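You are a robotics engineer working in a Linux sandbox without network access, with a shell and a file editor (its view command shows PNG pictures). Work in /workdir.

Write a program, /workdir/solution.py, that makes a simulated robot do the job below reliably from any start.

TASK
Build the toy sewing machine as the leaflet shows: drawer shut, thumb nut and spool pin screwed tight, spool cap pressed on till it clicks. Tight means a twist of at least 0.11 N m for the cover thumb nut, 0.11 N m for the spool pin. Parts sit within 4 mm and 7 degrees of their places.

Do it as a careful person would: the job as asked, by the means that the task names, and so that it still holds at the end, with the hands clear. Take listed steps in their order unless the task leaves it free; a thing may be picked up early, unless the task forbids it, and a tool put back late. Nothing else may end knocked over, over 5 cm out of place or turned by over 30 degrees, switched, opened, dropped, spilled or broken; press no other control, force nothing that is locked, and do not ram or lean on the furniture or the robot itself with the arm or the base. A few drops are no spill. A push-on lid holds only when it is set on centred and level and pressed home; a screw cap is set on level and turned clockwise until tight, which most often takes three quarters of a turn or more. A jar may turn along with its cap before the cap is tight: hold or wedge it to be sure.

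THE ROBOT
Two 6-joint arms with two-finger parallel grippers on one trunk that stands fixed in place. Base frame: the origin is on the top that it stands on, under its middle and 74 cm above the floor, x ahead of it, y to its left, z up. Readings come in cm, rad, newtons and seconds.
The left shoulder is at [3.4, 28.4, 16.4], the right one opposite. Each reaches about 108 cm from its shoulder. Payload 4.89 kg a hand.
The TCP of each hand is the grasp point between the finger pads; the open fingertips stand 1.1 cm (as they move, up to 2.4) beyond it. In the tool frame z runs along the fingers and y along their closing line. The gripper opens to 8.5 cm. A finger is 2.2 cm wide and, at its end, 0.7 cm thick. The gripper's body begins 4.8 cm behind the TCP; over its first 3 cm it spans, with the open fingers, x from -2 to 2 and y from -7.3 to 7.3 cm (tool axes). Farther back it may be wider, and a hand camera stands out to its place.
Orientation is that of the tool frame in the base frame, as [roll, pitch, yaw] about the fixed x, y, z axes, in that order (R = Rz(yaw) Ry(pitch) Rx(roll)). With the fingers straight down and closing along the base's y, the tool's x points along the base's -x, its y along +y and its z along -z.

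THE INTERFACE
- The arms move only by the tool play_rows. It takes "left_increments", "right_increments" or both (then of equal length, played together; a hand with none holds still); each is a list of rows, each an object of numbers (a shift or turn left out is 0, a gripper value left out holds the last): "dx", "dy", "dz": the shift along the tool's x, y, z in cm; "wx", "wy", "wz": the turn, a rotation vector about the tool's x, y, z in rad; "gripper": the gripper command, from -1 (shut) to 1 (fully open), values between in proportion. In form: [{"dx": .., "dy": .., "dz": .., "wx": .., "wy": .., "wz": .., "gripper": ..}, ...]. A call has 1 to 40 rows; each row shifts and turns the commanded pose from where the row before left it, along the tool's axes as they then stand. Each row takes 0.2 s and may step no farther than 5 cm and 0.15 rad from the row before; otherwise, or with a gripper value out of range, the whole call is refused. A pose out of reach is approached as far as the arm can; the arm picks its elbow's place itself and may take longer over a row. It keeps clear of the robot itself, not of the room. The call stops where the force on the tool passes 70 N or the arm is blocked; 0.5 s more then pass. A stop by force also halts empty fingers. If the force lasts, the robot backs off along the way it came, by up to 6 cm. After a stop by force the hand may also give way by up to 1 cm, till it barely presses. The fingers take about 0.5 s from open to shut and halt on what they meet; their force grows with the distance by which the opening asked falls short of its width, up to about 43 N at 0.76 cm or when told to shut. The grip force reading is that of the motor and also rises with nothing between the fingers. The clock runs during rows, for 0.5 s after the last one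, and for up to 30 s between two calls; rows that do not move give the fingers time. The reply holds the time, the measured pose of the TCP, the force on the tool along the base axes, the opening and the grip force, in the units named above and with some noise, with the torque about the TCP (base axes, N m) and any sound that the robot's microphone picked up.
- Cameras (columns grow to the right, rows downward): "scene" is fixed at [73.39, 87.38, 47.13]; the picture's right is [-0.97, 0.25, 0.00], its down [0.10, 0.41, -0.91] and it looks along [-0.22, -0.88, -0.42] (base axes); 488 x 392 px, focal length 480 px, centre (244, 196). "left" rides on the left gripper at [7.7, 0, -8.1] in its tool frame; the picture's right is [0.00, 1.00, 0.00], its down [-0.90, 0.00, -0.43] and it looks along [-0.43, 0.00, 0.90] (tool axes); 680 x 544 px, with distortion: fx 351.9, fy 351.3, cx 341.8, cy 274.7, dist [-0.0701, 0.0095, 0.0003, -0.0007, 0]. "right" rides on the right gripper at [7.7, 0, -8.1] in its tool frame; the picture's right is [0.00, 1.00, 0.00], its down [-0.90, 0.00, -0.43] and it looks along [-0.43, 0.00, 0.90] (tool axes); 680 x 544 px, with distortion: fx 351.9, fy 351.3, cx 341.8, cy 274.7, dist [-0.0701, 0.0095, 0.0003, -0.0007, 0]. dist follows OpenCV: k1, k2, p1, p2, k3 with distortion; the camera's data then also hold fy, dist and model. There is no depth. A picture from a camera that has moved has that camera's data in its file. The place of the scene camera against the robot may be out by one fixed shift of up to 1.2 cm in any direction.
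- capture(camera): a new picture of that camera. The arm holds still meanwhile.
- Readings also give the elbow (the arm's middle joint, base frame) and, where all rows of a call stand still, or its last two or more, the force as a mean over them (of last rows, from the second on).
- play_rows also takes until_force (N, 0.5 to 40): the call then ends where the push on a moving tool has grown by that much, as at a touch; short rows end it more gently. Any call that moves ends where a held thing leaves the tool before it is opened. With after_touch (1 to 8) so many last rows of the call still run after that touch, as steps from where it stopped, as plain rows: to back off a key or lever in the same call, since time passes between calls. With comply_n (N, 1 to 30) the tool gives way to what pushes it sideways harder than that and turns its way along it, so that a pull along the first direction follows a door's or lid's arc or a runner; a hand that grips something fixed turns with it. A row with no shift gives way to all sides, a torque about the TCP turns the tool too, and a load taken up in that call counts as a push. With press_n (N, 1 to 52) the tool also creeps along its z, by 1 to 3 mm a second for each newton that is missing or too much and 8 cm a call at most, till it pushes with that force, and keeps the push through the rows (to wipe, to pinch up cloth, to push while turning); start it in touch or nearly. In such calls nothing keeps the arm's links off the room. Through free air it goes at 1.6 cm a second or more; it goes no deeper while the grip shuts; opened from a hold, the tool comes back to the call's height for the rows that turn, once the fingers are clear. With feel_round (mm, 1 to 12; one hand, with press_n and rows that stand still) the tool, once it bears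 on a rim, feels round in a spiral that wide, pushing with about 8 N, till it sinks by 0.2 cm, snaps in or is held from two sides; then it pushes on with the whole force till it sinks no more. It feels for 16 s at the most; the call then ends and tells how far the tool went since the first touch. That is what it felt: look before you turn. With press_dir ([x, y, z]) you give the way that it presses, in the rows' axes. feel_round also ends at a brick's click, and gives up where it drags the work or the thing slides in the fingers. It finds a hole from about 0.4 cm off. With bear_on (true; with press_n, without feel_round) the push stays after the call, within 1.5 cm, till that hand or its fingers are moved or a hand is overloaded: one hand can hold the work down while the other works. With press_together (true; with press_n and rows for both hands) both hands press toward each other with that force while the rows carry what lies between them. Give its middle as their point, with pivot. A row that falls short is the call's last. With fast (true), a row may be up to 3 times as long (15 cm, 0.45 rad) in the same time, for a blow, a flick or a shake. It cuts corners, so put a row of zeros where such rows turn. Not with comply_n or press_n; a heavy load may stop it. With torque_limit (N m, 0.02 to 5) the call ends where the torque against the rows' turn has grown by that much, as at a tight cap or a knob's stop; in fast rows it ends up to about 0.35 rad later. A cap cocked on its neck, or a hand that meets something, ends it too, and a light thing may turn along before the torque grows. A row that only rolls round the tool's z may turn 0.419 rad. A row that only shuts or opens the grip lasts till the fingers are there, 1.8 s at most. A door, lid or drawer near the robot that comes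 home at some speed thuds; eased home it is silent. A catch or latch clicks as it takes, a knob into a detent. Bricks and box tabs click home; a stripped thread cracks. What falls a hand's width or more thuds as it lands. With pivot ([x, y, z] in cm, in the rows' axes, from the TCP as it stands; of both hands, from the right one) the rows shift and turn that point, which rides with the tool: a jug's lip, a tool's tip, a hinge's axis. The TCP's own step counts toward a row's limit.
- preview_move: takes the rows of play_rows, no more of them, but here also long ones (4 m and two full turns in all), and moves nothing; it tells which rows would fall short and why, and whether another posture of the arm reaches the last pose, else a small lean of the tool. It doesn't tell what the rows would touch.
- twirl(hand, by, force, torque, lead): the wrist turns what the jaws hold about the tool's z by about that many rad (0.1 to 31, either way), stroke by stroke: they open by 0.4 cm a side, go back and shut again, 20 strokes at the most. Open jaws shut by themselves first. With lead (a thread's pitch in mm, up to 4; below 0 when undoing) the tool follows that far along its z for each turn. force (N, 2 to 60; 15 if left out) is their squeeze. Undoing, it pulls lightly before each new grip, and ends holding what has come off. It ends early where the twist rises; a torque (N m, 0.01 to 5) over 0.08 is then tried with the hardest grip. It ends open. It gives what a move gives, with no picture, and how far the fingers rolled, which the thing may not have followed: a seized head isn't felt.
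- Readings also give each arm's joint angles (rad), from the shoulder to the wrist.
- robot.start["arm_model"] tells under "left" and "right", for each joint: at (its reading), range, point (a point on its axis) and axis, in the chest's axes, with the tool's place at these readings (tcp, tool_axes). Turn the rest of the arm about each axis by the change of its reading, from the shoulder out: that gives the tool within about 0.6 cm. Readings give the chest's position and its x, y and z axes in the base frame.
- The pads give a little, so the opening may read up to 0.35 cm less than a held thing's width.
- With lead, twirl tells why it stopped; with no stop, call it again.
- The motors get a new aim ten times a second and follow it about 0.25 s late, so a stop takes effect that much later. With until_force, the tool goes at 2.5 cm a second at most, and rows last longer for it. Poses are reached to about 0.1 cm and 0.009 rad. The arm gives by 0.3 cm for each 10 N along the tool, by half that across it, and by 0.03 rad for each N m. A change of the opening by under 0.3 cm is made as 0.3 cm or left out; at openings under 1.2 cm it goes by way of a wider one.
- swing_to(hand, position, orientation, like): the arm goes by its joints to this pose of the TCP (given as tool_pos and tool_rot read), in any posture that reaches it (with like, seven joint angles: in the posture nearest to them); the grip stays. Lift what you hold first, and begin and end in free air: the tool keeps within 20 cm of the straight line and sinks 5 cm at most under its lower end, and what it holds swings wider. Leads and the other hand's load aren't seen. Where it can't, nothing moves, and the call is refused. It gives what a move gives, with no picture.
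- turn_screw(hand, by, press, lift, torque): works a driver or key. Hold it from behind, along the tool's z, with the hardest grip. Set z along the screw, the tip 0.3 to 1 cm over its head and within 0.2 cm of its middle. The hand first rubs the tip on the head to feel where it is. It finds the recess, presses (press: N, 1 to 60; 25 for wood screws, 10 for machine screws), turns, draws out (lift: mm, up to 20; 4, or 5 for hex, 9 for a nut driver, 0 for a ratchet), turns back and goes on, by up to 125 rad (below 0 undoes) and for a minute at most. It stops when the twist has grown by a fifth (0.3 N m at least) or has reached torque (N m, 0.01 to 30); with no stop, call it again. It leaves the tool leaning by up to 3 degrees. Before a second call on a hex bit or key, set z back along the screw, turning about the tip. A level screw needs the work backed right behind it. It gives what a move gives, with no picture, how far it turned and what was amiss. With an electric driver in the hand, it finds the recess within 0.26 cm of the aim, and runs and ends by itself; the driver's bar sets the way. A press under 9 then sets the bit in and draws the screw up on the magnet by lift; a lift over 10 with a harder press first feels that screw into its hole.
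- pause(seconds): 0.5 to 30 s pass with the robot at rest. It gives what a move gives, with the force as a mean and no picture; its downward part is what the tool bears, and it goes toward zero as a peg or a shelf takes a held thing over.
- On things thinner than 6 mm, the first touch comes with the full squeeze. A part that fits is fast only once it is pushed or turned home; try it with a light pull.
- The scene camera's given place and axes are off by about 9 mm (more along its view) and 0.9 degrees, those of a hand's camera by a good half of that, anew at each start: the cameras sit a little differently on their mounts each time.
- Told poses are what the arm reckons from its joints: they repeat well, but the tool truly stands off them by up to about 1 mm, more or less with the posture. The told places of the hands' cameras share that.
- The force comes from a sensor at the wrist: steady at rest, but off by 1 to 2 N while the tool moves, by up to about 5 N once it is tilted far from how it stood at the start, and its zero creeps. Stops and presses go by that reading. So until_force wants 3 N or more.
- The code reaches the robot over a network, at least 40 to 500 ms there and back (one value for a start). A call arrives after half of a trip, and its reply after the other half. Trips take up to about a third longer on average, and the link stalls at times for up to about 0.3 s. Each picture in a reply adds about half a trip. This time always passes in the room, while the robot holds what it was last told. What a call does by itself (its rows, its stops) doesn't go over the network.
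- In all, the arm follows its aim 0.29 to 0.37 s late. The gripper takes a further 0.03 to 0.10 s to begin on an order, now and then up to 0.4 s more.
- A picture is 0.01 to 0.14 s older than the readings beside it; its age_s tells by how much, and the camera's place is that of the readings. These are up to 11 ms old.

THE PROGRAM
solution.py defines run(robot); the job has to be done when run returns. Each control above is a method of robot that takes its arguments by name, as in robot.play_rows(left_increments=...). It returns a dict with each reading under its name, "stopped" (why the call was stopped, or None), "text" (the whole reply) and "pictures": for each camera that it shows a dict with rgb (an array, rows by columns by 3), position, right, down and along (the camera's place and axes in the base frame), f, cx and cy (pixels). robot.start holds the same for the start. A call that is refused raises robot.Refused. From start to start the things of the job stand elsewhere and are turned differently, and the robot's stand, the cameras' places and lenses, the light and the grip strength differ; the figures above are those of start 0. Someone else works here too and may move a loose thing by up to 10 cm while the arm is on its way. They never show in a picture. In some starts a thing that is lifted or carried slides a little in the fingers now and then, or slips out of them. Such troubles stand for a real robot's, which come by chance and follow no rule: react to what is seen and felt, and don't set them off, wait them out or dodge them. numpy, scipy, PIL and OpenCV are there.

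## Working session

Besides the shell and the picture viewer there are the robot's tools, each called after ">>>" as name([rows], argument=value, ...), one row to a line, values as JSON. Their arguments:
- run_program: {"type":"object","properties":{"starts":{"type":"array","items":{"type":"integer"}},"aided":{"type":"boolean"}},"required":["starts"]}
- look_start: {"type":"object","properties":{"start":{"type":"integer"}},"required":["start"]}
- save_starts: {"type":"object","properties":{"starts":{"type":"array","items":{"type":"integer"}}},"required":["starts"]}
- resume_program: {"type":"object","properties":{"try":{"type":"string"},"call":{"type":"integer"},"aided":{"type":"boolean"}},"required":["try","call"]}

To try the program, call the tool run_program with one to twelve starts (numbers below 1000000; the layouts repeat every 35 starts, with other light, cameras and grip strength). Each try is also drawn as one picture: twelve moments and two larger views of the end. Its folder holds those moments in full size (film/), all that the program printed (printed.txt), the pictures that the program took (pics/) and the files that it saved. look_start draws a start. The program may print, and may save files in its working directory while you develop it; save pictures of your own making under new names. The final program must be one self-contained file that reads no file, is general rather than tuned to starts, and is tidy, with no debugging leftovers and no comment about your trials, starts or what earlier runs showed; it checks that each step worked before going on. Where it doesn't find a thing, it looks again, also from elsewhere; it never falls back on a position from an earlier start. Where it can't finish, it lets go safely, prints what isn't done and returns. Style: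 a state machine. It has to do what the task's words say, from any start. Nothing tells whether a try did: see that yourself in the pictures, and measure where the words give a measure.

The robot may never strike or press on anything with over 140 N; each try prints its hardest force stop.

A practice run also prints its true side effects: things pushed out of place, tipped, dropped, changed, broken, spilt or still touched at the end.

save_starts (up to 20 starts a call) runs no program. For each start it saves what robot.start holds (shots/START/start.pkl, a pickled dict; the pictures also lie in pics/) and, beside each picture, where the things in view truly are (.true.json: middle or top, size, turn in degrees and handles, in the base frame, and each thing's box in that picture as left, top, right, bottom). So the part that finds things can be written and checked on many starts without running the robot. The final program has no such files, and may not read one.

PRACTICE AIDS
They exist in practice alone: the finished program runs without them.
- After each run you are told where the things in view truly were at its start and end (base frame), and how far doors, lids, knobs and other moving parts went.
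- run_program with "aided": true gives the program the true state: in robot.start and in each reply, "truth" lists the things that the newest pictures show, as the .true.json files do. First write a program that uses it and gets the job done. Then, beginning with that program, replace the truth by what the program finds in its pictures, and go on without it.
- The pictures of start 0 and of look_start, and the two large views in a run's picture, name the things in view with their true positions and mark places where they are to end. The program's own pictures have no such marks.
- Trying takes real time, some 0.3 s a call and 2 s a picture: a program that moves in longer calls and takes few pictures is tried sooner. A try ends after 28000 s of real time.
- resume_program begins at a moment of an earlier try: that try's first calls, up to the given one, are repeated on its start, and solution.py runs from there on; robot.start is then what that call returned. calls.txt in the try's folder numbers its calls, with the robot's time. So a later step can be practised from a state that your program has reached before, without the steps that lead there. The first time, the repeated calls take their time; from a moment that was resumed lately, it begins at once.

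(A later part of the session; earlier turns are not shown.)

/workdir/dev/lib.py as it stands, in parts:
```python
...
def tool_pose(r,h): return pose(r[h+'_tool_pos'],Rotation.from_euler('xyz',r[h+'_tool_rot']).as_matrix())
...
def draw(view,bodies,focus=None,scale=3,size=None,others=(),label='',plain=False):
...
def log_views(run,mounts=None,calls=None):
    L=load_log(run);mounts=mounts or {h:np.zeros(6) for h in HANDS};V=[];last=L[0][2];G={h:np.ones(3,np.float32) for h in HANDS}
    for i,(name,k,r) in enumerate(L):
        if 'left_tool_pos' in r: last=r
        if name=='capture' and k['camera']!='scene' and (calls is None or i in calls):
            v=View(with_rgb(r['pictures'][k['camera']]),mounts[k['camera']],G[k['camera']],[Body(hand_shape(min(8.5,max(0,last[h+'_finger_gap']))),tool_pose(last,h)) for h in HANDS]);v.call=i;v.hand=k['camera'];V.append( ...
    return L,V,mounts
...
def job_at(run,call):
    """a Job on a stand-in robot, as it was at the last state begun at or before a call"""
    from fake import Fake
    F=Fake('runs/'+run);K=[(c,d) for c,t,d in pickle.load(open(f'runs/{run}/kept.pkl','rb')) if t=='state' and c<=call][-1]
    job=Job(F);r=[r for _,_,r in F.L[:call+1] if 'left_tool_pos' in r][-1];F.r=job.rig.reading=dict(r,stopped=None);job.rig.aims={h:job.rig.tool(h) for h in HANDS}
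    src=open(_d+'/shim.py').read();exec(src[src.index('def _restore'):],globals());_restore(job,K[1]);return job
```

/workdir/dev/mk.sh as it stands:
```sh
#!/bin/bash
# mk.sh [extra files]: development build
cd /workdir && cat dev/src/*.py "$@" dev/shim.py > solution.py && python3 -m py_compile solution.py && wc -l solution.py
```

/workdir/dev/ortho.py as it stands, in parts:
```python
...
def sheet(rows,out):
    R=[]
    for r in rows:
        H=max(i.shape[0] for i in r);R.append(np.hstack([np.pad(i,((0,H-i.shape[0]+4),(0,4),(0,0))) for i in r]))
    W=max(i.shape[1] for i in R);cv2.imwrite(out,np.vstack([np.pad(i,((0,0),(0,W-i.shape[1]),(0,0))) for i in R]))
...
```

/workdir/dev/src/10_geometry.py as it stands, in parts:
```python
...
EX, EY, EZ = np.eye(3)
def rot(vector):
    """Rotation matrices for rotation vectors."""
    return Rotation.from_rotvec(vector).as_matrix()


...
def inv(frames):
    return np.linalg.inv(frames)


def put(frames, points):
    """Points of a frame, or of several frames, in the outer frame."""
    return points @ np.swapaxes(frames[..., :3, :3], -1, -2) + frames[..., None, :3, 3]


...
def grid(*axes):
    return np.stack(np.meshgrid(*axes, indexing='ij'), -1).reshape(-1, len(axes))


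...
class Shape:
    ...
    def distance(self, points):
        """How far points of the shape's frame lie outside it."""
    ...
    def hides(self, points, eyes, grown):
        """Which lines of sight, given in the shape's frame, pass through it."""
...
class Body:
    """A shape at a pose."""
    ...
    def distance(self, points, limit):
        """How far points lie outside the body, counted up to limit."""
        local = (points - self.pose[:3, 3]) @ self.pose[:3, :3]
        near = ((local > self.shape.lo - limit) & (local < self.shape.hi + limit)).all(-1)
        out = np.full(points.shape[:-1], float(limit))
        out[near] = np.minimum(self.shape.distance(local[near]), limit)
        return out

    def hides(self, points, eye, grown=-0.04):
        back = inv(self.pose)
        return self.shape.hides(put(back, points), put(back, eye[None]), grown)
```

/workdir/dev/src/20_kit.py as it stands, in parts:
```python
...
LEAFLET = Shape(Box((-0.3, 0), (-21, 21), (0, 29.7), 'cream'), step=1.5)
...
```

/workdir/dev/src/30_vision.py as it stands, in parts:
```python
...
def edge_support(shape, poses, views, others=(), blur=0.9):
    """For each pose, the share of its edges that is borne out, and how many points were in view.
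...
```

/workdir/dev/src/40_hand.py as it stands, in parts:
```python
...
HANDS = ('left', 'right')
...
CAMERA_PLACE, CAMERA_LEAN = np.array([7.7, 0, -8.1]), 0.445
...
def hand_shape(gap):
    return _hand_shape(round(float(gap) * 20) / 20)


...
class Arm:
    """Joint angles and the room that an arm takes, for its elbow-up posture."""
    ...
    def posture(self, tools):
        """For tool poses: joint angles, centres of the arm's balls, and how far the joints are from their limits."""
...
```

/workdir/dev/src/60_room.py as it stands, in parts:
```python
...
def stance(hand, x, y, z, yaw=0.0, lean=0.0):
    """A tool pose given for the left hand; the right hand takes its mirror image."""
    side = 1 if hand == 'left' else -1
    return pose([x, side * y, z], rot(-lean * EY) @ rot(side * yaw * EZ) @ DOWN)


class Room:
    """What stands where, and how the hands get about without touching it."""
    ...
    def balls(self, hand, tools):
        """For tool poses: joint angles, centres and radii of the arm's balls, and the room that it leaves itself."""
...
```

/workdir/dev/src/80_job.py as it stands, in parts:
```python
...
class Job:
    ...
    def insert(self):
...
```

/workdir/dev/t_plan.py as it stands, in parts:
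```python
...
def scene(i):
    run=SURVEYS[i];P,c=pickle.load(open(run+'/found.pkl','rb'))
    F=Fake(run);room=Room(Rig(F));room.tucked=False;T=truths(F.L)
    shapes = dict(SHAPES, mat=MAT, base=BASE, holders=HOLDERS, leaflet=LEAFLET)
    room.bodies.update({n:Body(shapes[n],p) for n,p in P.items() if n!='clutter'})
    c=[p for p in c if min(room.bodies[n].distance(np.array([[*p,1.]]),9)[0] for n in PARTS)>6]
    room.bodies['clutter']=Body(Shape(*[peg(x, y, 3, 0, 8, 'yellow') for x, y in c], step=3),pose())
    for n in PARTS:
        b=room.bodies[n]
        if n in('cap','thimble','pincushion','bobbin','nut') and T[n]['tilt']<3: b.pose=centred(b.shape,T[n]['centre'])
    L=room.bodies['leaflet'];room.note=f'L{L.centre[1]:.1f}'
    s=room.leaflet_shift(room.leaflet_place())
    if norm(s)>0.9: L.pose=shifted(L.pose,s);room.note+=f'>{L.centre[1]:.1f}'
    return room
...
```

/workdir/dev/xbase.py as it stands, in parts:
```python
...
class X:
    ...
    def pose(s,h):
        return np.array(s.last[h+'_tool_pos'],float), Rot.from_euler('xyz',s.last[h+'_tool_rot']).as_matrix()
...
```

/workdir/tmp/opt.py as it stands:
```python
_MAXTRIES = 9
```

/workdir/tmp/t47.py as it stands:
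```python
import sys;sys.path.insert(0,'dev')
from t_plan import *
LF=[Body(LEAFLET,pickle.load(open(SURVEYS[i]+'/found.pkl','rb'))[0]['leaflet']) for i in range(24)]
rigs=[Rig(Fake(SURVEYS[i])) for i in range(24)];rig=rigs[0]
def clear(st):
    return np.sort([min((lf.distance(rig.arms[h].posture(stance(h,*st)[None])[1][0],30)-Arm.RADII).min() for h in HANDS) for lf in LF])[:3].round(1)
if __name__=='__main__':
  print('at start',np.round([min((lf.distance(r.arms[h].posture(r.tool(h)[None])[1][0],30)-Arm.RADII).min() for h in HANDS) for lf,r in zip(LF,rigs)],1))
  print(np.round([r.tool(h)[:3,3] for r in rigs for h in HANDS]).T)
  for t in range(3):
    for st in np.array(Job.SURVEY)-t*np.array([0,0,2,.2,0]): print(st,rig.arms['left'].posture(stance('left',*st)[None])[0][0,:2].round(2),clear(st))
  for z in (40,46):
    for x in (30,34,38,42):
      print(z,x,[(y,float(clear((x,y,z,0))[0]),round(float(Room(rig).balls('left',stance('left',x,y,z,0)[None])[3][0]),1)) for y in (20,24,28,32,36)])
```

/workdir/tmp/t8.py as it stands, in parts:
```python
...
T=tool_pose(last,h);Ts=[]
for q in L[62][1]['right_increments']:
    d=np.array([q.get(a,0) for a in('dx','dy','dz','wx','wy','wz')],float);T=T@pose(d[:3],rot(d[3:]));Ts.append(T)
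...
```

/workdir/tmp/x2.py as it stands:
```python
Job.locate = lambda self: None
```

View /workdir/tmp/a.png

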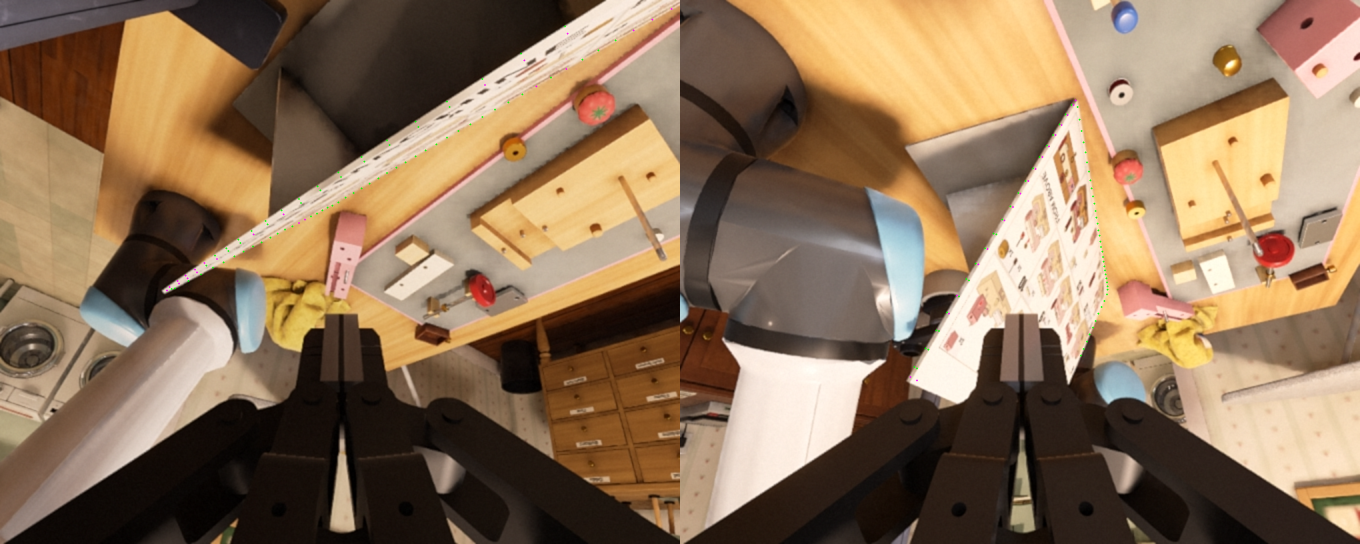

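```bash
cd /workdir && cat > tmp/t52.py <<'E'
import sys;sys.path.insert(0,'tmp');sys.path.insert(0,'dev')
from t47 import *
R=Room(rig)
for st in [(42,20,34,3.1,-.55),(42,20,30,3.1,-.45),(42,18,30,3.1,-.4),(44,18,32,3.1,-.35),(40,18,32,3.1,-.35),(46,16,30,3.0,-.35),(46,16,28,3.0,-.45)]:
    T=stance('left',*st);j,c,r,room=R.balls('left',T[None]);out=[]
    for i in (0,1,9,11):
      e=put(LF[i].pose,LEAFLET.edges[:,:3]);s=0
      for h in HANDS:
        T=stance(h,*st);l=put(inv(T@pose(CAMERA_PLACE,rot(-EY*CAMERA_LEAN))),e);hi,w=l[:,0]/l[:,2],np.abs(l[:,1]/l[:,2])
        s=s+((l[:,2]>0)&(np.abs(hi)<0.77)&(w<1.0)&~Body(hand_shape(8.5),T).hides(e,put(T,CAMERA_PLACE[None])[0],0.3))
      out.append([round(float((s[m]>0).mean()),1) for m in (LEAFLET.edges[:,1]>20.9,LEAFLET.edges[:,1]<-20.9,LEAFLET.edges[:,2]<.1)])
    print(st,j.round(2),room.round(1),clear(st),out)
E
python3 tmp/t52.py
```

```text
(42, 20, 34, 3.1, -0.55) [[ 0.17  0.09  1.45  1.    1.48 -3.04]] [-0.6] [1.3 1.6 2.4] [[1.0, 1.0, 1.0], [1.0, 1.0, 1.0], [1.0, 1.0, 1.0], [1.0, 1.0, 1.0]]
(42, 20, 30, 3.1, -0.45) [[ 0.18  0.04  1.61  1.2   1.49 -3.02]] [-0.4] [1.9 2.2 3. ] [[1.0, 1.0, 1.0], [1.0, 1.0, 1.0], [1.0, 1.0, 1.0], [1.0, 1.0, 1.0]]
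(42, 18, 30, 3.1, -0.4) [[ 0.22  0.03  1.61  1.25  1.48 -2.98]] [0.2] [2.6 2.8 3.7] [[1.0, 1.0, 1.0], [1.0, 1.0, 1.0], [0.6, 1.0, 1.0], [1.0, 1.0, 1.0]]
(44, 18, 32, 3.1, -0.35) [[ 0.22  0.04  1.55  1.25  1.5  -2.98]] [0.2] [2.4 2.6 3.5] [[1.0, 1.0, 1.0], [1.0, 1.0, 1.0], [0.7, 1.0, 1.0], [1.0, 1.0, 1.0]]
(40, 18, 32, 3.1, -0.35) [[ 0.24 -0.04  1.63  1.25  1.49 -2.96]] [0.5] [3.5 3.7 4.6] [[1.0, 1.0, 1.0], [1.0, 1.0, 1.0], [0.6, 1.0, 1.0], [1.0, 1.0, 1.0]]
(46, 16, 30, 3.0, -0.35) [[ 0.25  0.11  1.53  1.3   1.49 -3.05]] [-0.8] [2.2 2.4 3.3] [[0.9, 0.9, 1.0], [0.9, 0.9, 1.0], [0.6, 1.0, 1.0], [0.9, 0.9, 1.0]]
(46, 16, 28, 3.0, -0.45) [[ 0.24  0.17  1.51  1.24  1.47 -3.07]] [-1.1] [1.5 1.7 2.6] [[0.9, 0.9, 1.0], [1.0, 0.9, 1.0], [0.6, 1.0, 1.0], [1.0, 1.0, 1.0]]
```

```bash
cd /workdir && sed -i 's/^for st in \[.*/for st in [(42,19,31,-2.95,-.4),(42,20,32,-2.95,-.4),(44,17,32,2.6,-.35)]:/' tmp/t52.py && python3 tmp/t52.py && sed -i 's/READING = .*/READING = (42, 20, 32, -2.95, -0.4)/' dev/src/80_job.py && dev/mk.sh tmp/opt.py tmp/x2.py
```

```text
(42, 19, 31, -2.95, -0.4) [[ 0.2   0.02  1.6   1.22  1.49 -2.76]] [3.5] [2.4 2.7 3.6] [[1.0, 1.0, 1.0], [1.0, 0.6, 1.0], [0.6, 1.0, 1.0], [1.0, 1.0, 1.0]]
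(42, 20, 32, -2.95, -0.4) [[ 0.18  0.01  1.58  1.2   1.5  -2.78]] [3.2] [2.3 2.5 3.4] [[1.0, 1.0, 1.0], [1.0, 0.9, 1.0], [0.6, 1.0, 1.0], [1.0, 1.0, 1.0]]
(44, 17, 32, 2.6, -0.35) [[0.24 0.05 1.54 1.25 1.49 2.82]] [2.6] [2.6 2.8 3.7] [[1.0, 0.7, 1.0], [0.7, 0.9, 1.0], [0.9, 0.7, 1.0], [1.0, 1.0, 1.0]]
2641 solution.py
```

>>> run_program(starts=[4,1], aided=true)

```text
start 4: the program ran to its end; ended at 242 s after 77 calls; force stops 0; side effects: none; picture: runs/026_start4/film.png
truly, at the start (base frame, cm): toy drawer middle [61.4, -32.7, 2.0], turned 106.0 degrees; toy bobbin middle [37.6, 22.0, 1.6], turned -88.0 degrees; toy needle plate middle [59.5, -15.0, 2.2], turned 90.0 degrees; toy thimble middle [47.1, 20.4, 2.1], turned 103.0 degrees; toy pincushion middle [35.7, 13.0, 2.5], turned -66.0 degrees; toy pillar middle [53.0, 21.1, 4.9], turned -151.0 degrees; tension knob middle [57.4, 36.5, 4.0], turned 90.0 degrees; toy arm middle [32.2, -26.8, 3.2], turned -63.0 degrees; handwheel shaft middle [52.0, -19.9, 4.1], turned 90.0 degrees; top cover middle [44.1, -21.1, 1.7], turned 96.0 degrees; needle bar middle [39.0, 32.4, 6.0], turned 90.0 degrees; presser bar middle [39.0, 37.6, 6.7], turned 90.0 degrees; toy spool middle [67.0, 34.4, 1.5], turned -92.0 degrees; cover thumb nut middle [34.8, 4.4, 1.7], turned 45.0 degrees; spool pin middle [65.0, 19.5, 1.2], turned 26.0 degrees; spool cap middle [60.1, 9.6, 1.7], turned -141.0 degrees
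truly, at the end (base frame, cm): toy drawer middle [61.4, -32.7, 2.0], turned 106.0 degrees; toy bobbin middle [37.6, 22.0, 1.6], turned -88.0 degrees; toy needle plate middle [59.5, -15.0, 2.2], turned 90.0 degrees; toy thimble middle [47.1, 20.4, 2.1], turned 103.0 degrees; toy pincushion middle [35.7, 13.0, 2.5], turned -66.0 degrees; toy pillar middle [53.0, 21.1, 4.9], turned -151.0 degrees; tension knob middle [57.4, 36.5, 4.0], turned 90.0 degrees; toy arm middle [32.2, -26.8, 3.2], turned -63.0 degrees; handwheel shaft middle [52.0, -19.9, 4.1], turned 90.0 degrees; top cover middle [44.1, -21.1, 1.7], turned 96.0 degrees; needle bar middle [39.0, 32.4, 6.0], turned 90.0 degrees; presser bar middle [39.0, 37.6, 6.7], turned 90.0 degrees; toy spool middle [67.0, 34.4, 1.5], turned -92.0 degrees; cover thumb nut middle [34.8, 4.4, 1.7], turned 45.0 degrees; spool pin middle [65.0, 19.5, 1.2], turned 26.0 degrees; spool cap middle [60.1, 9.6, 1.7], turned -141.0 degrees
Not done: bobbin, drawer, plate, pincushion, thimble, pillar, knob, arm, shaft, cover, nut, pin, needle bar, presser bar, spool, cap
calls 78 cpu 33

start 1: the program ran to its end; ended at 221 s after 77 calls; force stops 0; side effects: none; picture: runs/026_start1/film.png
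truly, at the start (base frame, cm): toy drawer middle [55.3, -47.1, 2.0], turned -85.0 degrees; toy bobbin middle [63.2, -2.8, 1.6], turned -59.0 degrees; toy needle plate middle [59.5, -30.0, 2.2], turned 90.0 degrees; toy thimble middle [44.1, 24.9, 2.1], turned 176.0 degrees; toy pincushion middle [60.8, 27.4, 2.5], turned -82.0 degrees; toy pillar middle [38.4, 11.4, 4.9], turned -12.0 degrees; tension knob middle [57.4, 21.5, 4.0], turned 90.0 degrees; toy arm middle [28.6, -42.9, 3.4], turned 147.0 degrees; handwheel shaft middle [52.0, -34.9, 4.1], turned 90.0 degrees; top cover middle [45.5, -38.0, 1.7], turned 90.0 degrees; needle bar middle [39.0, 17.4, 6.0], turned 90.0 degrees; presser bar middle [39.0, 22.6, 6.7], turned 90.0 degrees; toy spool middle [55.3, 9.8, 3.2], turned -127.0 degrees; cover thumb nut middle [50.4, 26.7, 1.7], turned 82.0 degrees; spool pin middle [58.4, 1.0, 2.2], turned -157.0 degrees; spool cap middle [56.8, -20.5, 1.7], turned 110.0 degrees
truly, at the end (base frame, cm): toy drawer middle [55.3, -47.1, 2.0], turned -85.0 degrees; toy bobbin middle [63.2, -2.8, 1.6], turned -59.0 degrees; toy needle plate middle [59.5, -30.0, 2.2], turned 90.0 degrees; toy thimble middle [44.1, 24.9, 2.1], turned 176.0 degrees; toy pincushion middle [60.8, 27.4, 2.5], turned -82.0 degrees; toy pillar middle [38.4, 11.4, 4.9], turned -12.0 degrees; tension knob middle [57.4, 21.5, 4.0], turned 90.0 degrees; toy arm middle [28.6, -42.9, 3.4], turned 147.0 degrees; handwheel shaft middle [52.0, -34.9, 4.1], turned 90.0 degrees; top cover middle [45.5, -38.0, 1.7], turned 90.0 degrees; needle bar middle [39.0, 17.4, 6.0], turned 90.0 degrees; presser bar middle [39.0, 22.6, 6.7], turned 90.0 degrees; toy spool middle [55.3, 9.8, 3.2], turned -127.0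 degrees; cover thumb nut middle [50.4, 26.7, 1.7], turned 82.0 degrees; spool pin middle [58.4, 1.0, 2.2], turned -157.0 degrees; spool cap middle [56.8, -20.5, 1.7], turned 110.0 degrees
Not done: bobbin, drawer, plate, pincushion, thimble, pillar, knob, arm, shaft, cover, nut, pin, needle bar, presser bar, spool, cap
calls 78 cpu 31
```

```bash
cd /workdir; for s in 4 1; do echo $s; grep -v "==" runs/026_start$s/notes.txt | cut -c1-150 | grep -v mounts; done
```

```text
4
[32 27s] missing set()
[53 31s] leaflet 0.514 2 [0.045 0.033 0.001] [19.512  9.627 13.281]
[56 31s] pushed leaflet left [-0.434 -0.    -0.901] [20.737 31.457 17.75 ] [ 0.005 -9.    -0.001] [ 0.    0.86 -0.1 ]
[61 32s] leaflet 0.764 2 [-0.662  0.181  0.004] [19.58   0.679 13.282]
[67 32s] leaflet 0.779 2 [-0.024  0.008  0.001] [18.916  0.831 13.284]
[70 32s] pushed leaflet right [-0.435 -0.    -0.901] [ 19.334 -20.955  12.561] [-0.005  8.822  0.001] [ 1.02 -0.92 -0.1 ]
[75 32s] leaflet 0.715 2 [-0.535 -0.084  0.003] [18.897  9.459 13.286]
1
[32 24s] missing set()
[53 29s] leaflet 0.407 2 [ 0.885 -0.062  0.037] [21.239 -8.418 13.279]
[56 30s] pushed leaflet right [-0.435 -0.    -0.9  ] [ 22.456 -30.546  12.549] [-0.003  8.5    0.   ] [-0.87 -1.99 -1.  ]
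[61 30s] leaflet 0.523 2 [-0.487 -0.143 -0.004] [22.087 -0.429 13.281]
[67 31s] leaflet 0.508 2 [ 0.007  0.013 -0.   ] [21.603 -0.544 13.285]
[70 31s] pushed leaflet left [-0.435 -0.    -0.9  ] [22.87  21.271 17.748] [ 0.003 -8.225 -0.   ] [ 0.39  0.56 -0.38]
[75 31s] leaflet 0.610 2 [-0.68   0.245  0.004] [21.64  -8.631 13.289]
```

```bash
cd /workdir && cat > tmp/t53.py <<'E'
import sys;sys.path.insert(0,'dev')
from t_plan import *
np.set_printoptions(precision=1,suppress=True,linewidth=200)
job=job_at('026_start1',53);a=job.rig.arms['right'];print(a.foot,a.offsets)
print(a.posture(stance('right',57,22,30,2.35)[None])[1][0,:6].T)
lf=Body(LEAFLET,pickle.load(open(SURVEYS[1]+'/found.pkl','rb'))[0]['leaflet']);print(put(lf.pose,grid([0],[-21],[0,29.7])))
L=job.rig.robot.L;T=tool_pose(L[0][2],'right')
for c,(n,k,r) in enumerate(L[:53]):
    if 'right_increments' in k:
        P=[]
        for row in k['right_increments']:
            d=np.array([row.get(x,0) for x in('dx','dy','dz','wx','wy','wz')],float);T=T@pose(d[:3],rot(d[3:]));P.append(T)
        d=lf.distance(a.posture(np.array(P))[1],20)-Arm.RADII;T=tool_pose(r,'right');print(c,T[:3,3],d.min().round(1),d.min(0).argmin(),d[-1].min().round(1))
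_,V,_=log_views('runs/026_start1',job.rig.mounts,range(54))
for v in V: print(v.call,v.hand[0],*[f'{x:.2f}' for x in edge_support(LEAFLET,np.array([lf.pose,job.bodies['leaflet'].pose]),[v],blur=1.5)[0]],end=' | ')
sheet([cv2.resize(draw(v,[job.bodies['leaflet']],scale=1.5),(680,544),interpolation=cv2.INTER_AREA) for v in V[-2:]],2)
E
python3 tmp/t53.py
```

```text
[ 6.  42.  16.4] [-13.8  -0.7 -13.4]
[[  4.    4.3   4.7   5.2   5.6   6.1]
 [-26.3 -28.3 -28.3 -28.2 -28.1 -28.1]
 [ 16.4  16.4  21.1  25.8  30.5  35.2]]
[[ 26.  -30.2   0.5]
 [ 11.3 -28.2  26.2]]
2 [ 36. -27.  46.] 3.9 2 3.9
18 [ 51.  -27.   30.1] 1.1 3 1.1
20 [46.  -6.  30.1] 1.8 3 5.6
22 [ 42. -30.  30.] 2.3 3 2.3
24 [ 50. -28.  30.] 1.0 3 1.0
26 [ 57. -22.  30.] 0.6 3 0.6
28 [60.  -6.  29.9] 1.1 3 1.6
30 [ 46.9 -25.1  33. ] -1.2 3 0.7
32 [ 36. -27.  46.] 0.9 3 3.9
42 [43.2 -9.3 14.4] 4.5 2 5.2
44 [52.6 -7.7 13.8] 1.6 4 1.6
46 [39.7 -3.5 12.2] 1.9 4 7.6
48 [49.4 -9.4 15. ] 2.7 3 2.7
52 [ 42. -20.  32.] 2.3 3 2.3
4 l 0.72 0.38 | 6 l 0.57 0.12 | 8 l 0.46 0.36 | 10 l 0.61 0.57 | 12 l 0.66 0.27 | 14 l 0.66 0.32 | 16 l 0.49 0.21 | 19 r 0.78 0.33 | 21 r 0.73 0.19 | 23 r 0.40 0.10 | 25 r 0.44 0.15 | 27 r 0.71 0.25 | 29 r 0.75 0.22 | 31 r 0.26 0.53 | 34 l 0.13 0.69 | 36 l 0.49 0.78 | 38 l 0.42 0.66 | 40 l 0.34 0.82 | 43 r 0.29 0.51 | 45 r 0.25 0.72 | 47 r 0.15 0.58 | 49 r 0.48 0.70 | 51 l 0.23 0.45 | 53 r 0.33 0.48 | 
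```

View /workdir/tmp/a.png

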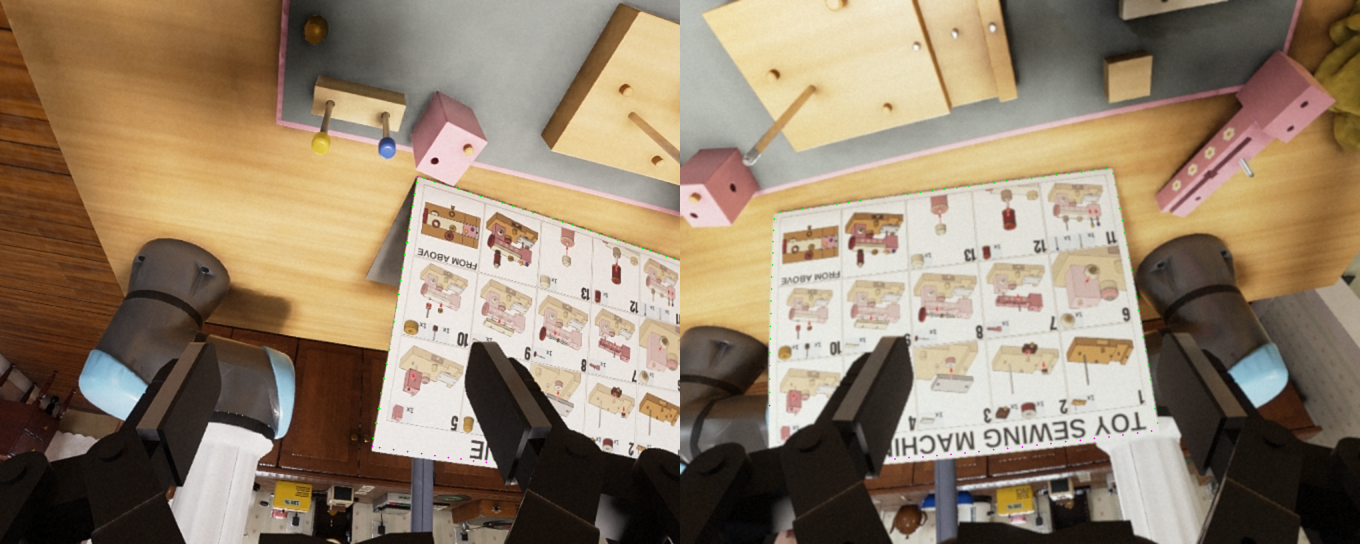

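```bash
cd /workdir && ls dev dev/src && wc -l dev/src/*.py && cat dev/mk.sh && cat tmp/opt.py && grep -n "SURVEY" -A14 dev/src/80_job.py | head -80
```

```text
dev:
ba.py
close.py
dims.py
dump.py
ed.py
fake.py
fit9.py
lib.py
mk.sh
mont.py
nt.sh
ortho.py
resume.py
shim.py
src
t_bundle.py
t_col.py
t_dims.py
t_drop.py
t_find.py
t_label.py
t_plan.py
t_static.py
tab2.py
tr.py
why.py
why2.py
x_close.py
x_survey.py
xbase.py

dev/src:
10_geometry.py
20_kit.py
30_vision.py
40_hand.py
45_colour.py
50_find.py
60_room.py
70_grips.py
80_job.py
   307 dev/src/10_geometry.py
   241 dev/src/20_kit.py
   222 dev/src/30_vision.py
   202 dev/src/40_hand.py
   169 dev/src/45_colour.py
   221 dev/src/50_find.py
   252 dev/src/60_room.py
   247 dev/src/70_grips.py
   719 dev/src/80_job.py
  2580 total
#!/bin/bash
# mk.sh [extra files]: development build
cd /workdir && cat dev/src/*.py "$@" dev/shim.py > solution.py && python3 -m py_compile solution.py && wc -l solution.py
_MAXTRIES = 9
6:    SURVEY = [(51, 27, 30, -1.57, 0), (46, 6, 30, -0.5, 0), (42, 30, 30, 0.3, 0), (50, 28, 30, 1.57, 0),
7-              (57, 22, 30, 2.35, 0), (60, 6, 30, 2.55, 0), (47, 25, 33, 2.8, -0.3)]
8-    READING = (42, 20, 32, -2.95, -0.4)
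9-    MOST_TRIES = 14
10-    TIGHT = 0.16    # N m
11-
12-    def __init__(self, robot):
13-        self.rig, self.halts = Rig(robot), (Trouble, robot.Refused)
14-        self.room = Room(self.rig)
15-        self.bodies = self.room.bodies
16-        self.seated, self.fastened = [], set()
17-        self.part = self.plan = None
18-        self.holder = None          # the hand that holds the base down
19-        self.leaflet_y = None       # where the leaflet stood at first
20-        self.leaflet_moves = 0
--
107:            for place in self.SURVEY + turn * np.array([1, 2.5, -2, -0.15, 0]):
108-                with contextlib.suppress(Trouble):
109-                    self.room.go(hand, stance(hand, *place), still=0)
110-                    views.append(self.rig.look(hand))
111-            self.room.park(hand)
112-        return views
113-
114-    def find_all(self):
115-        """Look all over the table for the loose parts, first where they were last seen."""
116-        search = Search(self.overview(), [name for name in PARTS if name not in self.seated], self.bodies)
117-        for name in set(search.names) & set(self.bodies):
118-            search.consider(name, self.bodies[name].pose[None], reach=0.3)
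119-        found = search.scan(*self.bodies['mat'].pose[:3, 3] + [[-33, -60, 0.3], [25, 60, 20]], (4, 8, 16))
120-        dbg('find_all: not seen', set(search.names) - set(found), 'moved', {n: b.centre for n, b in found.items() if n not in self.bodies or norm(b.centre - self.bodies[n].centre) > 0.7})
121-        self.bodies.update(found)
```

```bash
cd /workdir && cat dev/src/80_job.py | head -400
```

```text
# -------------------------------------------------------------------- the job

class Job:
    """The state machine.  Each state is a method that returns the next one."""

    SURVEY = [(51, 27, 30, -1.57, 0), (46, 6, 30, -0.5, 0), (42, 30, 30, 0.3, 0), (50, 28, 30, 1.57, 0),
              (57, 22, 30, 2.35, 0), (60, 6, 30, 2.55, 0), (47, 25, 33, 2.8, -0.3)]
    READING = (42, 20, 32, -2.95, -0.4)
    MOST_TRIES = 14
    TIGHT = 0.16    # N m

    def __init__(self, robot):
        self.rig, self.halts = Rig(robot), (Trouble, robot.Refused)
        self.room = Room(self.rig)
        self.bodies = self.room.bodies
        self.seated, self.fastened = [], set()
        self.part = self.plan = None
        self.holder = None          # the hand that holds the base down
        self.leaflet_y = None       # where the leaflet stood at first
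        self.leaflet_moves = 0
        self.aside = False          # whether the part is only to get out of another's way
        self.failed, self.tries, self.lost = [], 0, False
        self.doubted, self.strays = set(), []
        self.to_review = ['knob', 'drawer']
        self.overviews = itertools.count()

    def run(self, state=None):
        state = state or self.survey
        while state and self.tries < self.MOST_TRIES:
            dbg_state(self, state)
            try:
                state = state()
            except self.halts as trouble:
                print(f'{self.part.name if self.part else "table"}: {trouble}')
                dbg('TROUBLE', trouble)
                self.tries += 1
                self.lost = isinstance(trouble, Lost)
                state = self.recover
        self.finish()

    # ---- helpers

    @property
    def body(self):
        return self.bodies[self.part.name]

    @property
    def machine(self):
        return [self.bodies[name] for name in ('base', *self.seated)]

    @property
    def way(self):
        return self.bodies['base'].pose[:3, :3] @ self.part.way

    @property
    def others(self):
        return self.room.without(self.part.name)

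    @property
    def neighbours(self):
        """The other parts that are still loose."""
        return [part for name, part in PARTS.items()
                if name in self.bodies and name not in self.seated and part is not self.part]

    def seat(self):
        """Where the part belongs, as its host now stands."""
        frame = self.bodies[self.part.host].pose
        if self.part.host in PARTS:
            frame = frame @ inv(PARTS[self.part.host].seat)
        return self.part.nearest(frame @ self.part.seat, self.body.pose)

    def offset(self):
        """How far the part stands out from its seat, how far aside, and how far it is turned."""
        self.room.without()
        seat = self.seat()
        miss = self.body.centre - Body(self.part.shape, seat).centre
        return miss @ self.way, norm(np.cross(miss, self.way)), self.part.apart(seat, self.body.pose)[1]

    def guided(self):
        """Whether the part has entered what leads it to its seat."""
        out, aside, turned = self.offset()
        return -0.4 < out < self.part.depth - 0.3 and aside < 0.35 and turned < 0.12

    def home(self):
        return self.offset()[0] < 0.28

    def fast(self):
        return self.part.finish not in ('screw', 'click') or self.part.name in self.fastened

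    def tool_for(self, frame, above=0.0):
        """The tool's pose that puts the held part at a pose, or so far short of it."""
        return shifted(frame, above * self.way) @ inv(self.room.loads[self.plan.hand][1])

    def note_held(self, frame):
        self.room.loads[self.plan.hand] = self.part.name, inv(self.rig.tool(self.plan.hand)) @ frame

    def holds(self, within=0.4):
        return abs(self.rig.gap(self.plan.hand) - self.plan.grip.width) < within

    def overview(self):
        """Views of the whole table, from other places each time."""
        views, turn = [], next(self.overviews) % 3
        for hand in HANDS:
            self.room.make_way(hand)
            self.room.shape_hand(hand, OPEN)
        for hand in HANDS:
            for place in self.SURVEY + turn * np.array([1, 2.5, -2, -0.15, 0]):
                with contextlib.suppress(Trouble):
                    self.room.go(hand, stance(hand, *place), still=0)
                    views.append(self.rig.look(hand))
            self.room.park(hand)
        return views

    def find_all(self):
        """Look all over the table for the loose parts, first where they were last seen."""
        search = Search(self.overview(), [name for name in PARTS if name not in self.seated], self.bodies)
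        for name in set(search.names) & set(self.bodies):
            search.consider(name, self.bodies[name].pose[None], reach=0.3)
        found = search.scan(*self.bodies['mat'].pose[:3, 3] + [[-33, -60, 0.3], [25, 60, 20]], (4, 8, 16))
        dbg('find_all: not seen', set(search.names) - set(found), 'moved', {n: b.centre for n, b in found.items() if n not in self.bodies or norm(b.centre - self.bodies[n].centre) > 0.7})
        self.bodies.update(found)

    def study(self, body, count):
        """Close views, from several sides, of what is bare of a body."""
        views, near, points = [], 11 + body.shape.reach / 2, body.skin
        bare = np.min([each.distance(points, 0.2) for each in self.room.without() if each is not body], 0)
        points = thinned(points[bare > bare.max() - 0.08], body.shape.reach / 4)
        for _ in range(count):
            views += self.room.look(points, views, away=(near, near + 8))
        return views

    def look_round(self, place, count):
        """Views from high up of what lies round a place."""
        views, free = [], [hand for hand in HANDS if hand not in self.room.loads]
        for _ in range(count):
            views += self.room.look(place * [1, 1, 0] + 10 * ring(8) + 2 * EZ, views, free, (28, 36), (0.9, 1.3))
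        return views

    def track_machine(self, views):
        """Follow the base, which is loose, with all that is on it.  Gives how far it has moved."""
        base, others = self.bodies['base'], self.room.without('base')
        poses, support, _ = refine(BASE, base.pose[None], views, others, give=LEVEL)
        for enough, shifts, turns in ((0.4, [0, -1, 1], [0, -0.1, 0.1]),
                                      (0.3, spread(-10, 10, 2.5), spread(-0.6, 0.6, 0.2))):
            if support.max() < enough:
                views = views + self.look_round(base.centre, 1)
                guesses = nudged(base.pose, grid(shifts, shifts, [0], [0], [0], turns))
                guesses, support, _ = refine(BASE, guesses, views, others, (24, 18, 12, 8, 5, 3), LEVEL)
                guesses = np.vstack([poses[:1], guesses[np.argsort(-support)[:5]]])
                poses, support, _ = refine(BASE, guesses, views, others, give=LEVEL)
        dbg('machine', support.max(), twist_between(base.pose, poses[np.argmax(support)])[[0, 1, 5]])
        if support.max() < 0.25:
            raise Trouble('the base is not to be seen')
        move, before = poses[np.argmax(support)] @ inv(base.pose), base.skin
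        for body in self.machine:
            body.pose = move @ body.pose
        return norm(base.skin - before).max()

    def mind_neighbours(self, views):
        """Note the loose parts that the views should show and do not."""
        for part in self.neighbours:
            body, others = self.bodies[part.name], self.room.without(part.name)
            near = [view for view in views if norm(view.pose[:3, 3] - body.centre) < 32
                    and view.sees(thinned(body.skin, 0.8), others).mean() > 0.7][-2:]
            if near and part.name not in self.doubted:
                score = best_fit(part, body.pose[None], near, others, reach=0.35, rounds=1)[1]
                dbg('neighbour', part.name, len(near), score)
                if score < 0.13:
                    self.doubted.add(part.name)
                    self.strays.append(part.name)

    def find_near(self, name):
        """Look for a part round the place where it was last seen.  Gives whether it is there."""
        place = self.bodies[name].centre * [1, 1, 0]
        search = Search(self.look_round(place, 4), [name], self.bodies)
        search.consider(name, self.bodies[name].pose[None], rivals=False)
        found = search.scan(place + [-15, -15, 0.3], place + [15, 15, 20], (3, 6))
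        dbg('find_near', name, [b.centre for b in found.values()])
        self.bodies.update(found)
        return bool(found)

    def reach_out(self, choices):
        """Take shut fingers to the first of these poses that can be reached.  Gives the hand."""
        for hand, tool in choices:
            with contextlib.suppress(Trouble):
                self.room.shape_hand(hand, 0)
                self.room.go(hand, tool)
                return hand
        return None

    def point_at(self, points, push, stroke, name, costs=0.0):
        """Set shut fingertips before one of some points on the named body, ready to push.  Gives the hand."""
        hand = self.reach_out(touches(self.room, HANDS, np.reshape(points, (-1, 3)), push, stroke, [name], (), costs))
        if not hand:
            raise Trouble(f'no way to push the {name}')
        return hand

    def tuck_in(self):
        self.room.tucked = True
        for hand in HANDS:
            with contextlib.suppress(*self.halts):
                self.room.make_way(hand)

    def track_leaflet(self):
        leaflet, views = self.bodies['leaflet'], []
        for hand in HANDS:
            with contextlib.suppress(Trouble):
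                self.room.go(hand, stance(hand, *self.READING))
                views.append(self.rig.look(hand))
        guesses = nudged(leaflet.pose, grid([0, -1, 1], [0, -1.5, 1.5], [0], [0], [0], [0, -0.08, 0.08]))
        poses, support, _ = refine(LEAFLET, guesses, views, self.room.without('leaflet'), (10, 7, 5, 3, 2), LEVEL)
        dbg('leaflet', support.max(), len(views), twist_between(leaflet.pose, poses[np.argmax(support)])[[0, 1, 5]], leaflet.centre)
        if support.max() > 0.25:
            leaflet.pose = poses[np.argmax(support)]

    def move_leaflet(self, goal):
        """Push the leaflet along by its side edge until its middle is at a y."""
        leaflet, shift = self.bodies['leaflet'], self.room.leaflet_shift(goal)
        if norm(shift) < 0.5:
            return
        edge = put(leaflet.pose, grid([-0.15], [-np.sign(shift[1]) * LEAFLET.hi[1]], spread(6, 20, 2)))
        hand = self.point_at(edge, unit(shift), norm(shift), 'leaflet', 0.2 * np.abs(edge - leaflet.centre)[:, 0])
        start = shifted(self.rig.aims[hand], HOVER * unit(shift))
        self.rig.slide(hand, shifted(start, shift), 0.3, until_force=20)
        dbg('pushed leaflet', hand, start[:3, 2], start[:3, 3], shift, self.rig.force(hand))
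        leaflet.pose = shifted(leaflet.pose, (self.rig.tool(hand) - start)[:3, 3] * [1, 1, 0])
        self.rig.slide(hand, shifted(self.rig.tool(hand), -2.5 * unit(shift)), 0.6)
        self.track_leaflet()

    # ---- states: finding

    def survey(self):
        """Find the mat, the base and the parts, and set the cameras right."""
        views, mounts = self.overview(), list(self.rig.mounts.values())
        mat, base = find_mat_and_base(views, mounts)
        if edge_support(BASE, base.pose[None], views)[0][0] < 0.3:
            raise Trouble('the base is not to be seen')
        self.bodies.update(mat=mat, base=base, holders=Body(HOLDERS, mat.pose), leaflet=find_leaflet(views, mat)[0])
        clutter = find_clutter(views, mat, [self.bodies['leaflet']])
        if clutter:
            self.bodies['clutter'] = clutter
        search = Search(views, list(PARTS), self.bodies)
        for part in PARTS.values():
            if part.home is not None:
                search.consider(part.name, (mat.pose @ part.home)[None], rivals=False, reach=0.3)
        self.bodies.update(search.scan(*mat.pose[:3, 3] + [[-33, -53, 0.3], [25, 53, 13]], (2, 4, 8)))
        dbg('missing', set(PARTS) - set(self.bodies))
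        for hand in HANDS:
            close = []
            for _ in range(4):
                close += self.room.look(thinned(base.skin, 2.0), close, [hand], (16, 24))
            views += close
        adjust([([mat, self.bodies['holders']], LEVEL), ([base], LEVEL)], views,
               self.room.without('mat', 'holders', 'base'), (5, 4, 3, 2, 2), mounts)
        dbg('mounts', *mounts, base.pose[:3, 3])
        self.track_leaflet()
        self.leaflet_y, self.room.tucked = self.bodies['leaflet'].centre[1], False
        return self.find_missing

    def find_missing(self):
        """A part that has not been seen may be in the way of the others: look again."""
        for _ in range(2):
            if set(PARTS) - set(self.bodies):
                self.find_all()
        return self.next_part

    def next_part(self):
        """Turn to the first part that is not in yet, or to what is in its way."""
        self.part = next((part for name, part in PARTS.items() if name not in self.seated), None)
        self.plan, self.failed, self.aside = None, [], False
        if not self.part:
            return self.review if self.to_review else None
        if self.leaflet_moves < 5 and norm(self.room.leaflet_shift(self.room.leaflet_place())) > 0.9:
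            return self.centre_leaflet
        if self.part.name == 'drawer':
            way = Body(DRAWER_WAY, self.bodies['base'].pose)
            for part in self.neighbours:
                if way.distance(self.bodies[part.name].skin, 1).min() < 0:
                    self.part, self.aside = part, True
                    return self.locate
        return self.square_arm if self.part.name == 'pin' else self.locate

    def centre_leaflet(self):
        """Move the leaflet midway between the shoulders, where neither upper arm meets it."""
        self.leaflet_moves += 1
        self.move_leaflet(self.room.leaflet_place())
        return self.next_part

    def locate(self):
        """Look closely at the part where it was last seen."""
        if self.part.name not in self.bodies:
            raise Lost('it is not to be seen')
        views = self.study(self.body, 3)
        if not views:
            raise Trouble('no view of it')
        frame, score = best_fit(self.part, self.body.pose[None], views, self.others, reach=0.35)
        dbg('located', score, *map(float, self.part.apart(frame, self.body.pose)), frame[:3, 3], 'tilt', np.degrees(np.arccos(min(1, frame[2, 2]))))
        if score < 0.2:
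            raise Lost('it is not where it was')
        self.body.pose = frame
        if not self.aside and self.guided() and self.home() and self.fast() and self.tries % 3:
            return self.check
        self.mind_neighbours(views)
        return self.find_strays if self.strays else self.choose_grip

    def search(self):
        """The part has moved: look round its last place."""
        return self.locate if self.part.name in self.bodies and self.find_near(self.part.name) else self.resurvey

    def resurvey(self):
        self.track_leaflet()
        self.find_all()
        return self.next_part

    def find_strays(self):
        """Other parts have moved: find them, so as not to run into them."""
        while self.strays:
            self.find_near(self.strays.pop())
        return self.choose_grip

    # ---- states: moving a part

    def choose_grip(self):
        seat = self.bodies['base'].pose @ self.part.seat if self.aside else self.seat()
        plan = Planner(self.room, self.part, self.seated, self.failed).plan(seat, self.aside)
        if not plan:
            return self.put_back if self.room.loads else self.make_room
        dbg('plan', plan.hand, plan.final, plan.cost, plan.grip.cost, plan.grip.width, plan.opening, *[(f @ plan.grip.tool)[:3, [0, 2]].T.ravel() for f in (plan.start, plan.end)])
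        self.plan = plan
        return self.carry if self.room.loads else self.pick

    def make_room(self):
        """There is no way to move the part: lay aside a neighbour, if it is they that hinder it."""
        def possible_without(*parts):
            return Planner(self.room, self.part, self.seated, [], [part.name for part in parts]).plan(self.seat())

        gaps = {part: self.body.distance(self.bodies[part.name].skin, 9).min() for part in self.neighbours}
        near = [part for part in sorted(gaps, key=gaps.get) if gaps[part] < 9]
        if self.aside or not near or not (self.tries % 2 or possible_without(*near)):
            return self.shove
        self.part, self.aside, self.failed = next(filter(possible_without, near), near[0]), True, []
        self.tries += 1
        return self.locate

    def shove(self):
        """No grip gets at the part where it lies: push it toward free room with the fingertips."""
        skin, ways, stroke = self.body.skin, ring(12), 5
        points = skin[::4] + spread(0, stroke, 1)[:, None, None, None] * ways[:, None]
        free = np.min([body.distance(points, 9) for body in self.room.without(self.part.name, 'mat')], 0)
        worth = np.where(free.min((0, 2)) > min(free[0].min(), 0.3) - 0.1, np.sqrt(free[-1].clip(0)).mean(1), 0)
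        for way in ways[np.argsort(-worth)[:np.count_nonzero(worth)]]:
            rear = skin[skin @ way < min(skin @ way) + 0.3].mean(0) + [0 * EZ, 0.25 * EZ, 0.5 * EZ]
            hand = self.reach_out(touches(self.room, HANDS, rear, way, stroke, [self.part.name], (), rear[:, 2] - rear[0, 2]))
            if hand:
                self.rig.slide(hand, shifted(self.rig.aims[hand], (HOVER + stroke) * way), 0.2, until_force=4)
                dbg('shoved', way, rear[0])
                self.body.pose = shifted(self.body.pose, stroke * way)
                self.rig.slide(hand, backed(shifted(self.rig.tool(hand), -0.5 * way), STANDOFF), 0.6)
                self.tries += 1
                return self.search
        raise Trouble('no way to move it')

    def pick(self):
        rig, plan, hand = self.rig, self.plan, self.plan.hand
        self.failed.append(plan)
        self.room.shape_hand(hand, plan.opening)
        self.room.go(hand, backed(plan.start @ plan.grip.tool, STANDOFF))
        views = [rig.look(hand)]
        support, seen = edge_support(self.part.shape, plan.start[None], views, self.others, blur=2.5)
        dbg('before pick', support, seen, rig.gap(hand))
        if support[0] < 0.2 and seen[0] > 25:
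            raise Lost('it has moved')
        self.mind_neighbours(views)
        if self.strays:
            raise Trouble(f'the {self.strays[0]} beside it has moved')
        if (rig.slide(hand, backed(plan.start @ plan.grip.tool, 0.5), 0.3, still=0, until_force=8)
                or rig.slide(hand, plan.start @ plan.grip.tool, 0.2, until_force=8)):
            raise Trouble('the fingers met something')
        meant, before = inv(plan.grip.tool), inv(rig.tool(hand)) @ plan.start
        rig.grip(hand, 0)
        dbg('gripped', rig.gap(hand), rig.force(hand), rig.reading[f'{hand}_grasp_force'])
        if not self.holds(within=0.2):
            raise Trouble('it is not between the fingers')
        self.room.loads[hand] = self.part.name, nudged(meant, twist_between(meant, before) * [1, 0, 1, 0, 1, 0])
        return self.insert if plan.final and self.guided() and self.tries % 2 else self.lift

    def raise_load(self):
        """Raise the held part, or draw it out if it is in or on something."""
        hand, others, skin = self.plan.hand, self.others, self.body.skin[::2]
        out, aside, turned = (np.inf,) * 3 if self.aside else self.offset()
        if out < self.part.depth and aside < 0.6 and turned < 0.3:
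            stopped = (self.rig.slide(hand, self.tool_for(self.seat(), out + 0.3), 0.1, until_force=8)
                       or self.rig.slide(hand, self.tool_for(self.seat(), self.part.depth + HOVER), 0.3, until_force=8))
        else:
            sunk = self.bodies['holders'].distance(skin, 1) < -0.25
            way = self.body.pose[:3, 2] if sunk.mean() > 0.03 and self.part.plugged else EZ
            lengths = spread(2.5, 15, 0.5)
            room = self.room.clearance(skin + lengths[:, None, None] * way, 0, others)
            length = lengths[np.argmax(room > min(0.9, room.max() - 0.01))]
            stopped = self.rig.slide(hand, shifted(self.rig.aims[hand], way * length), 0.5, still=0, until_force=15)
```

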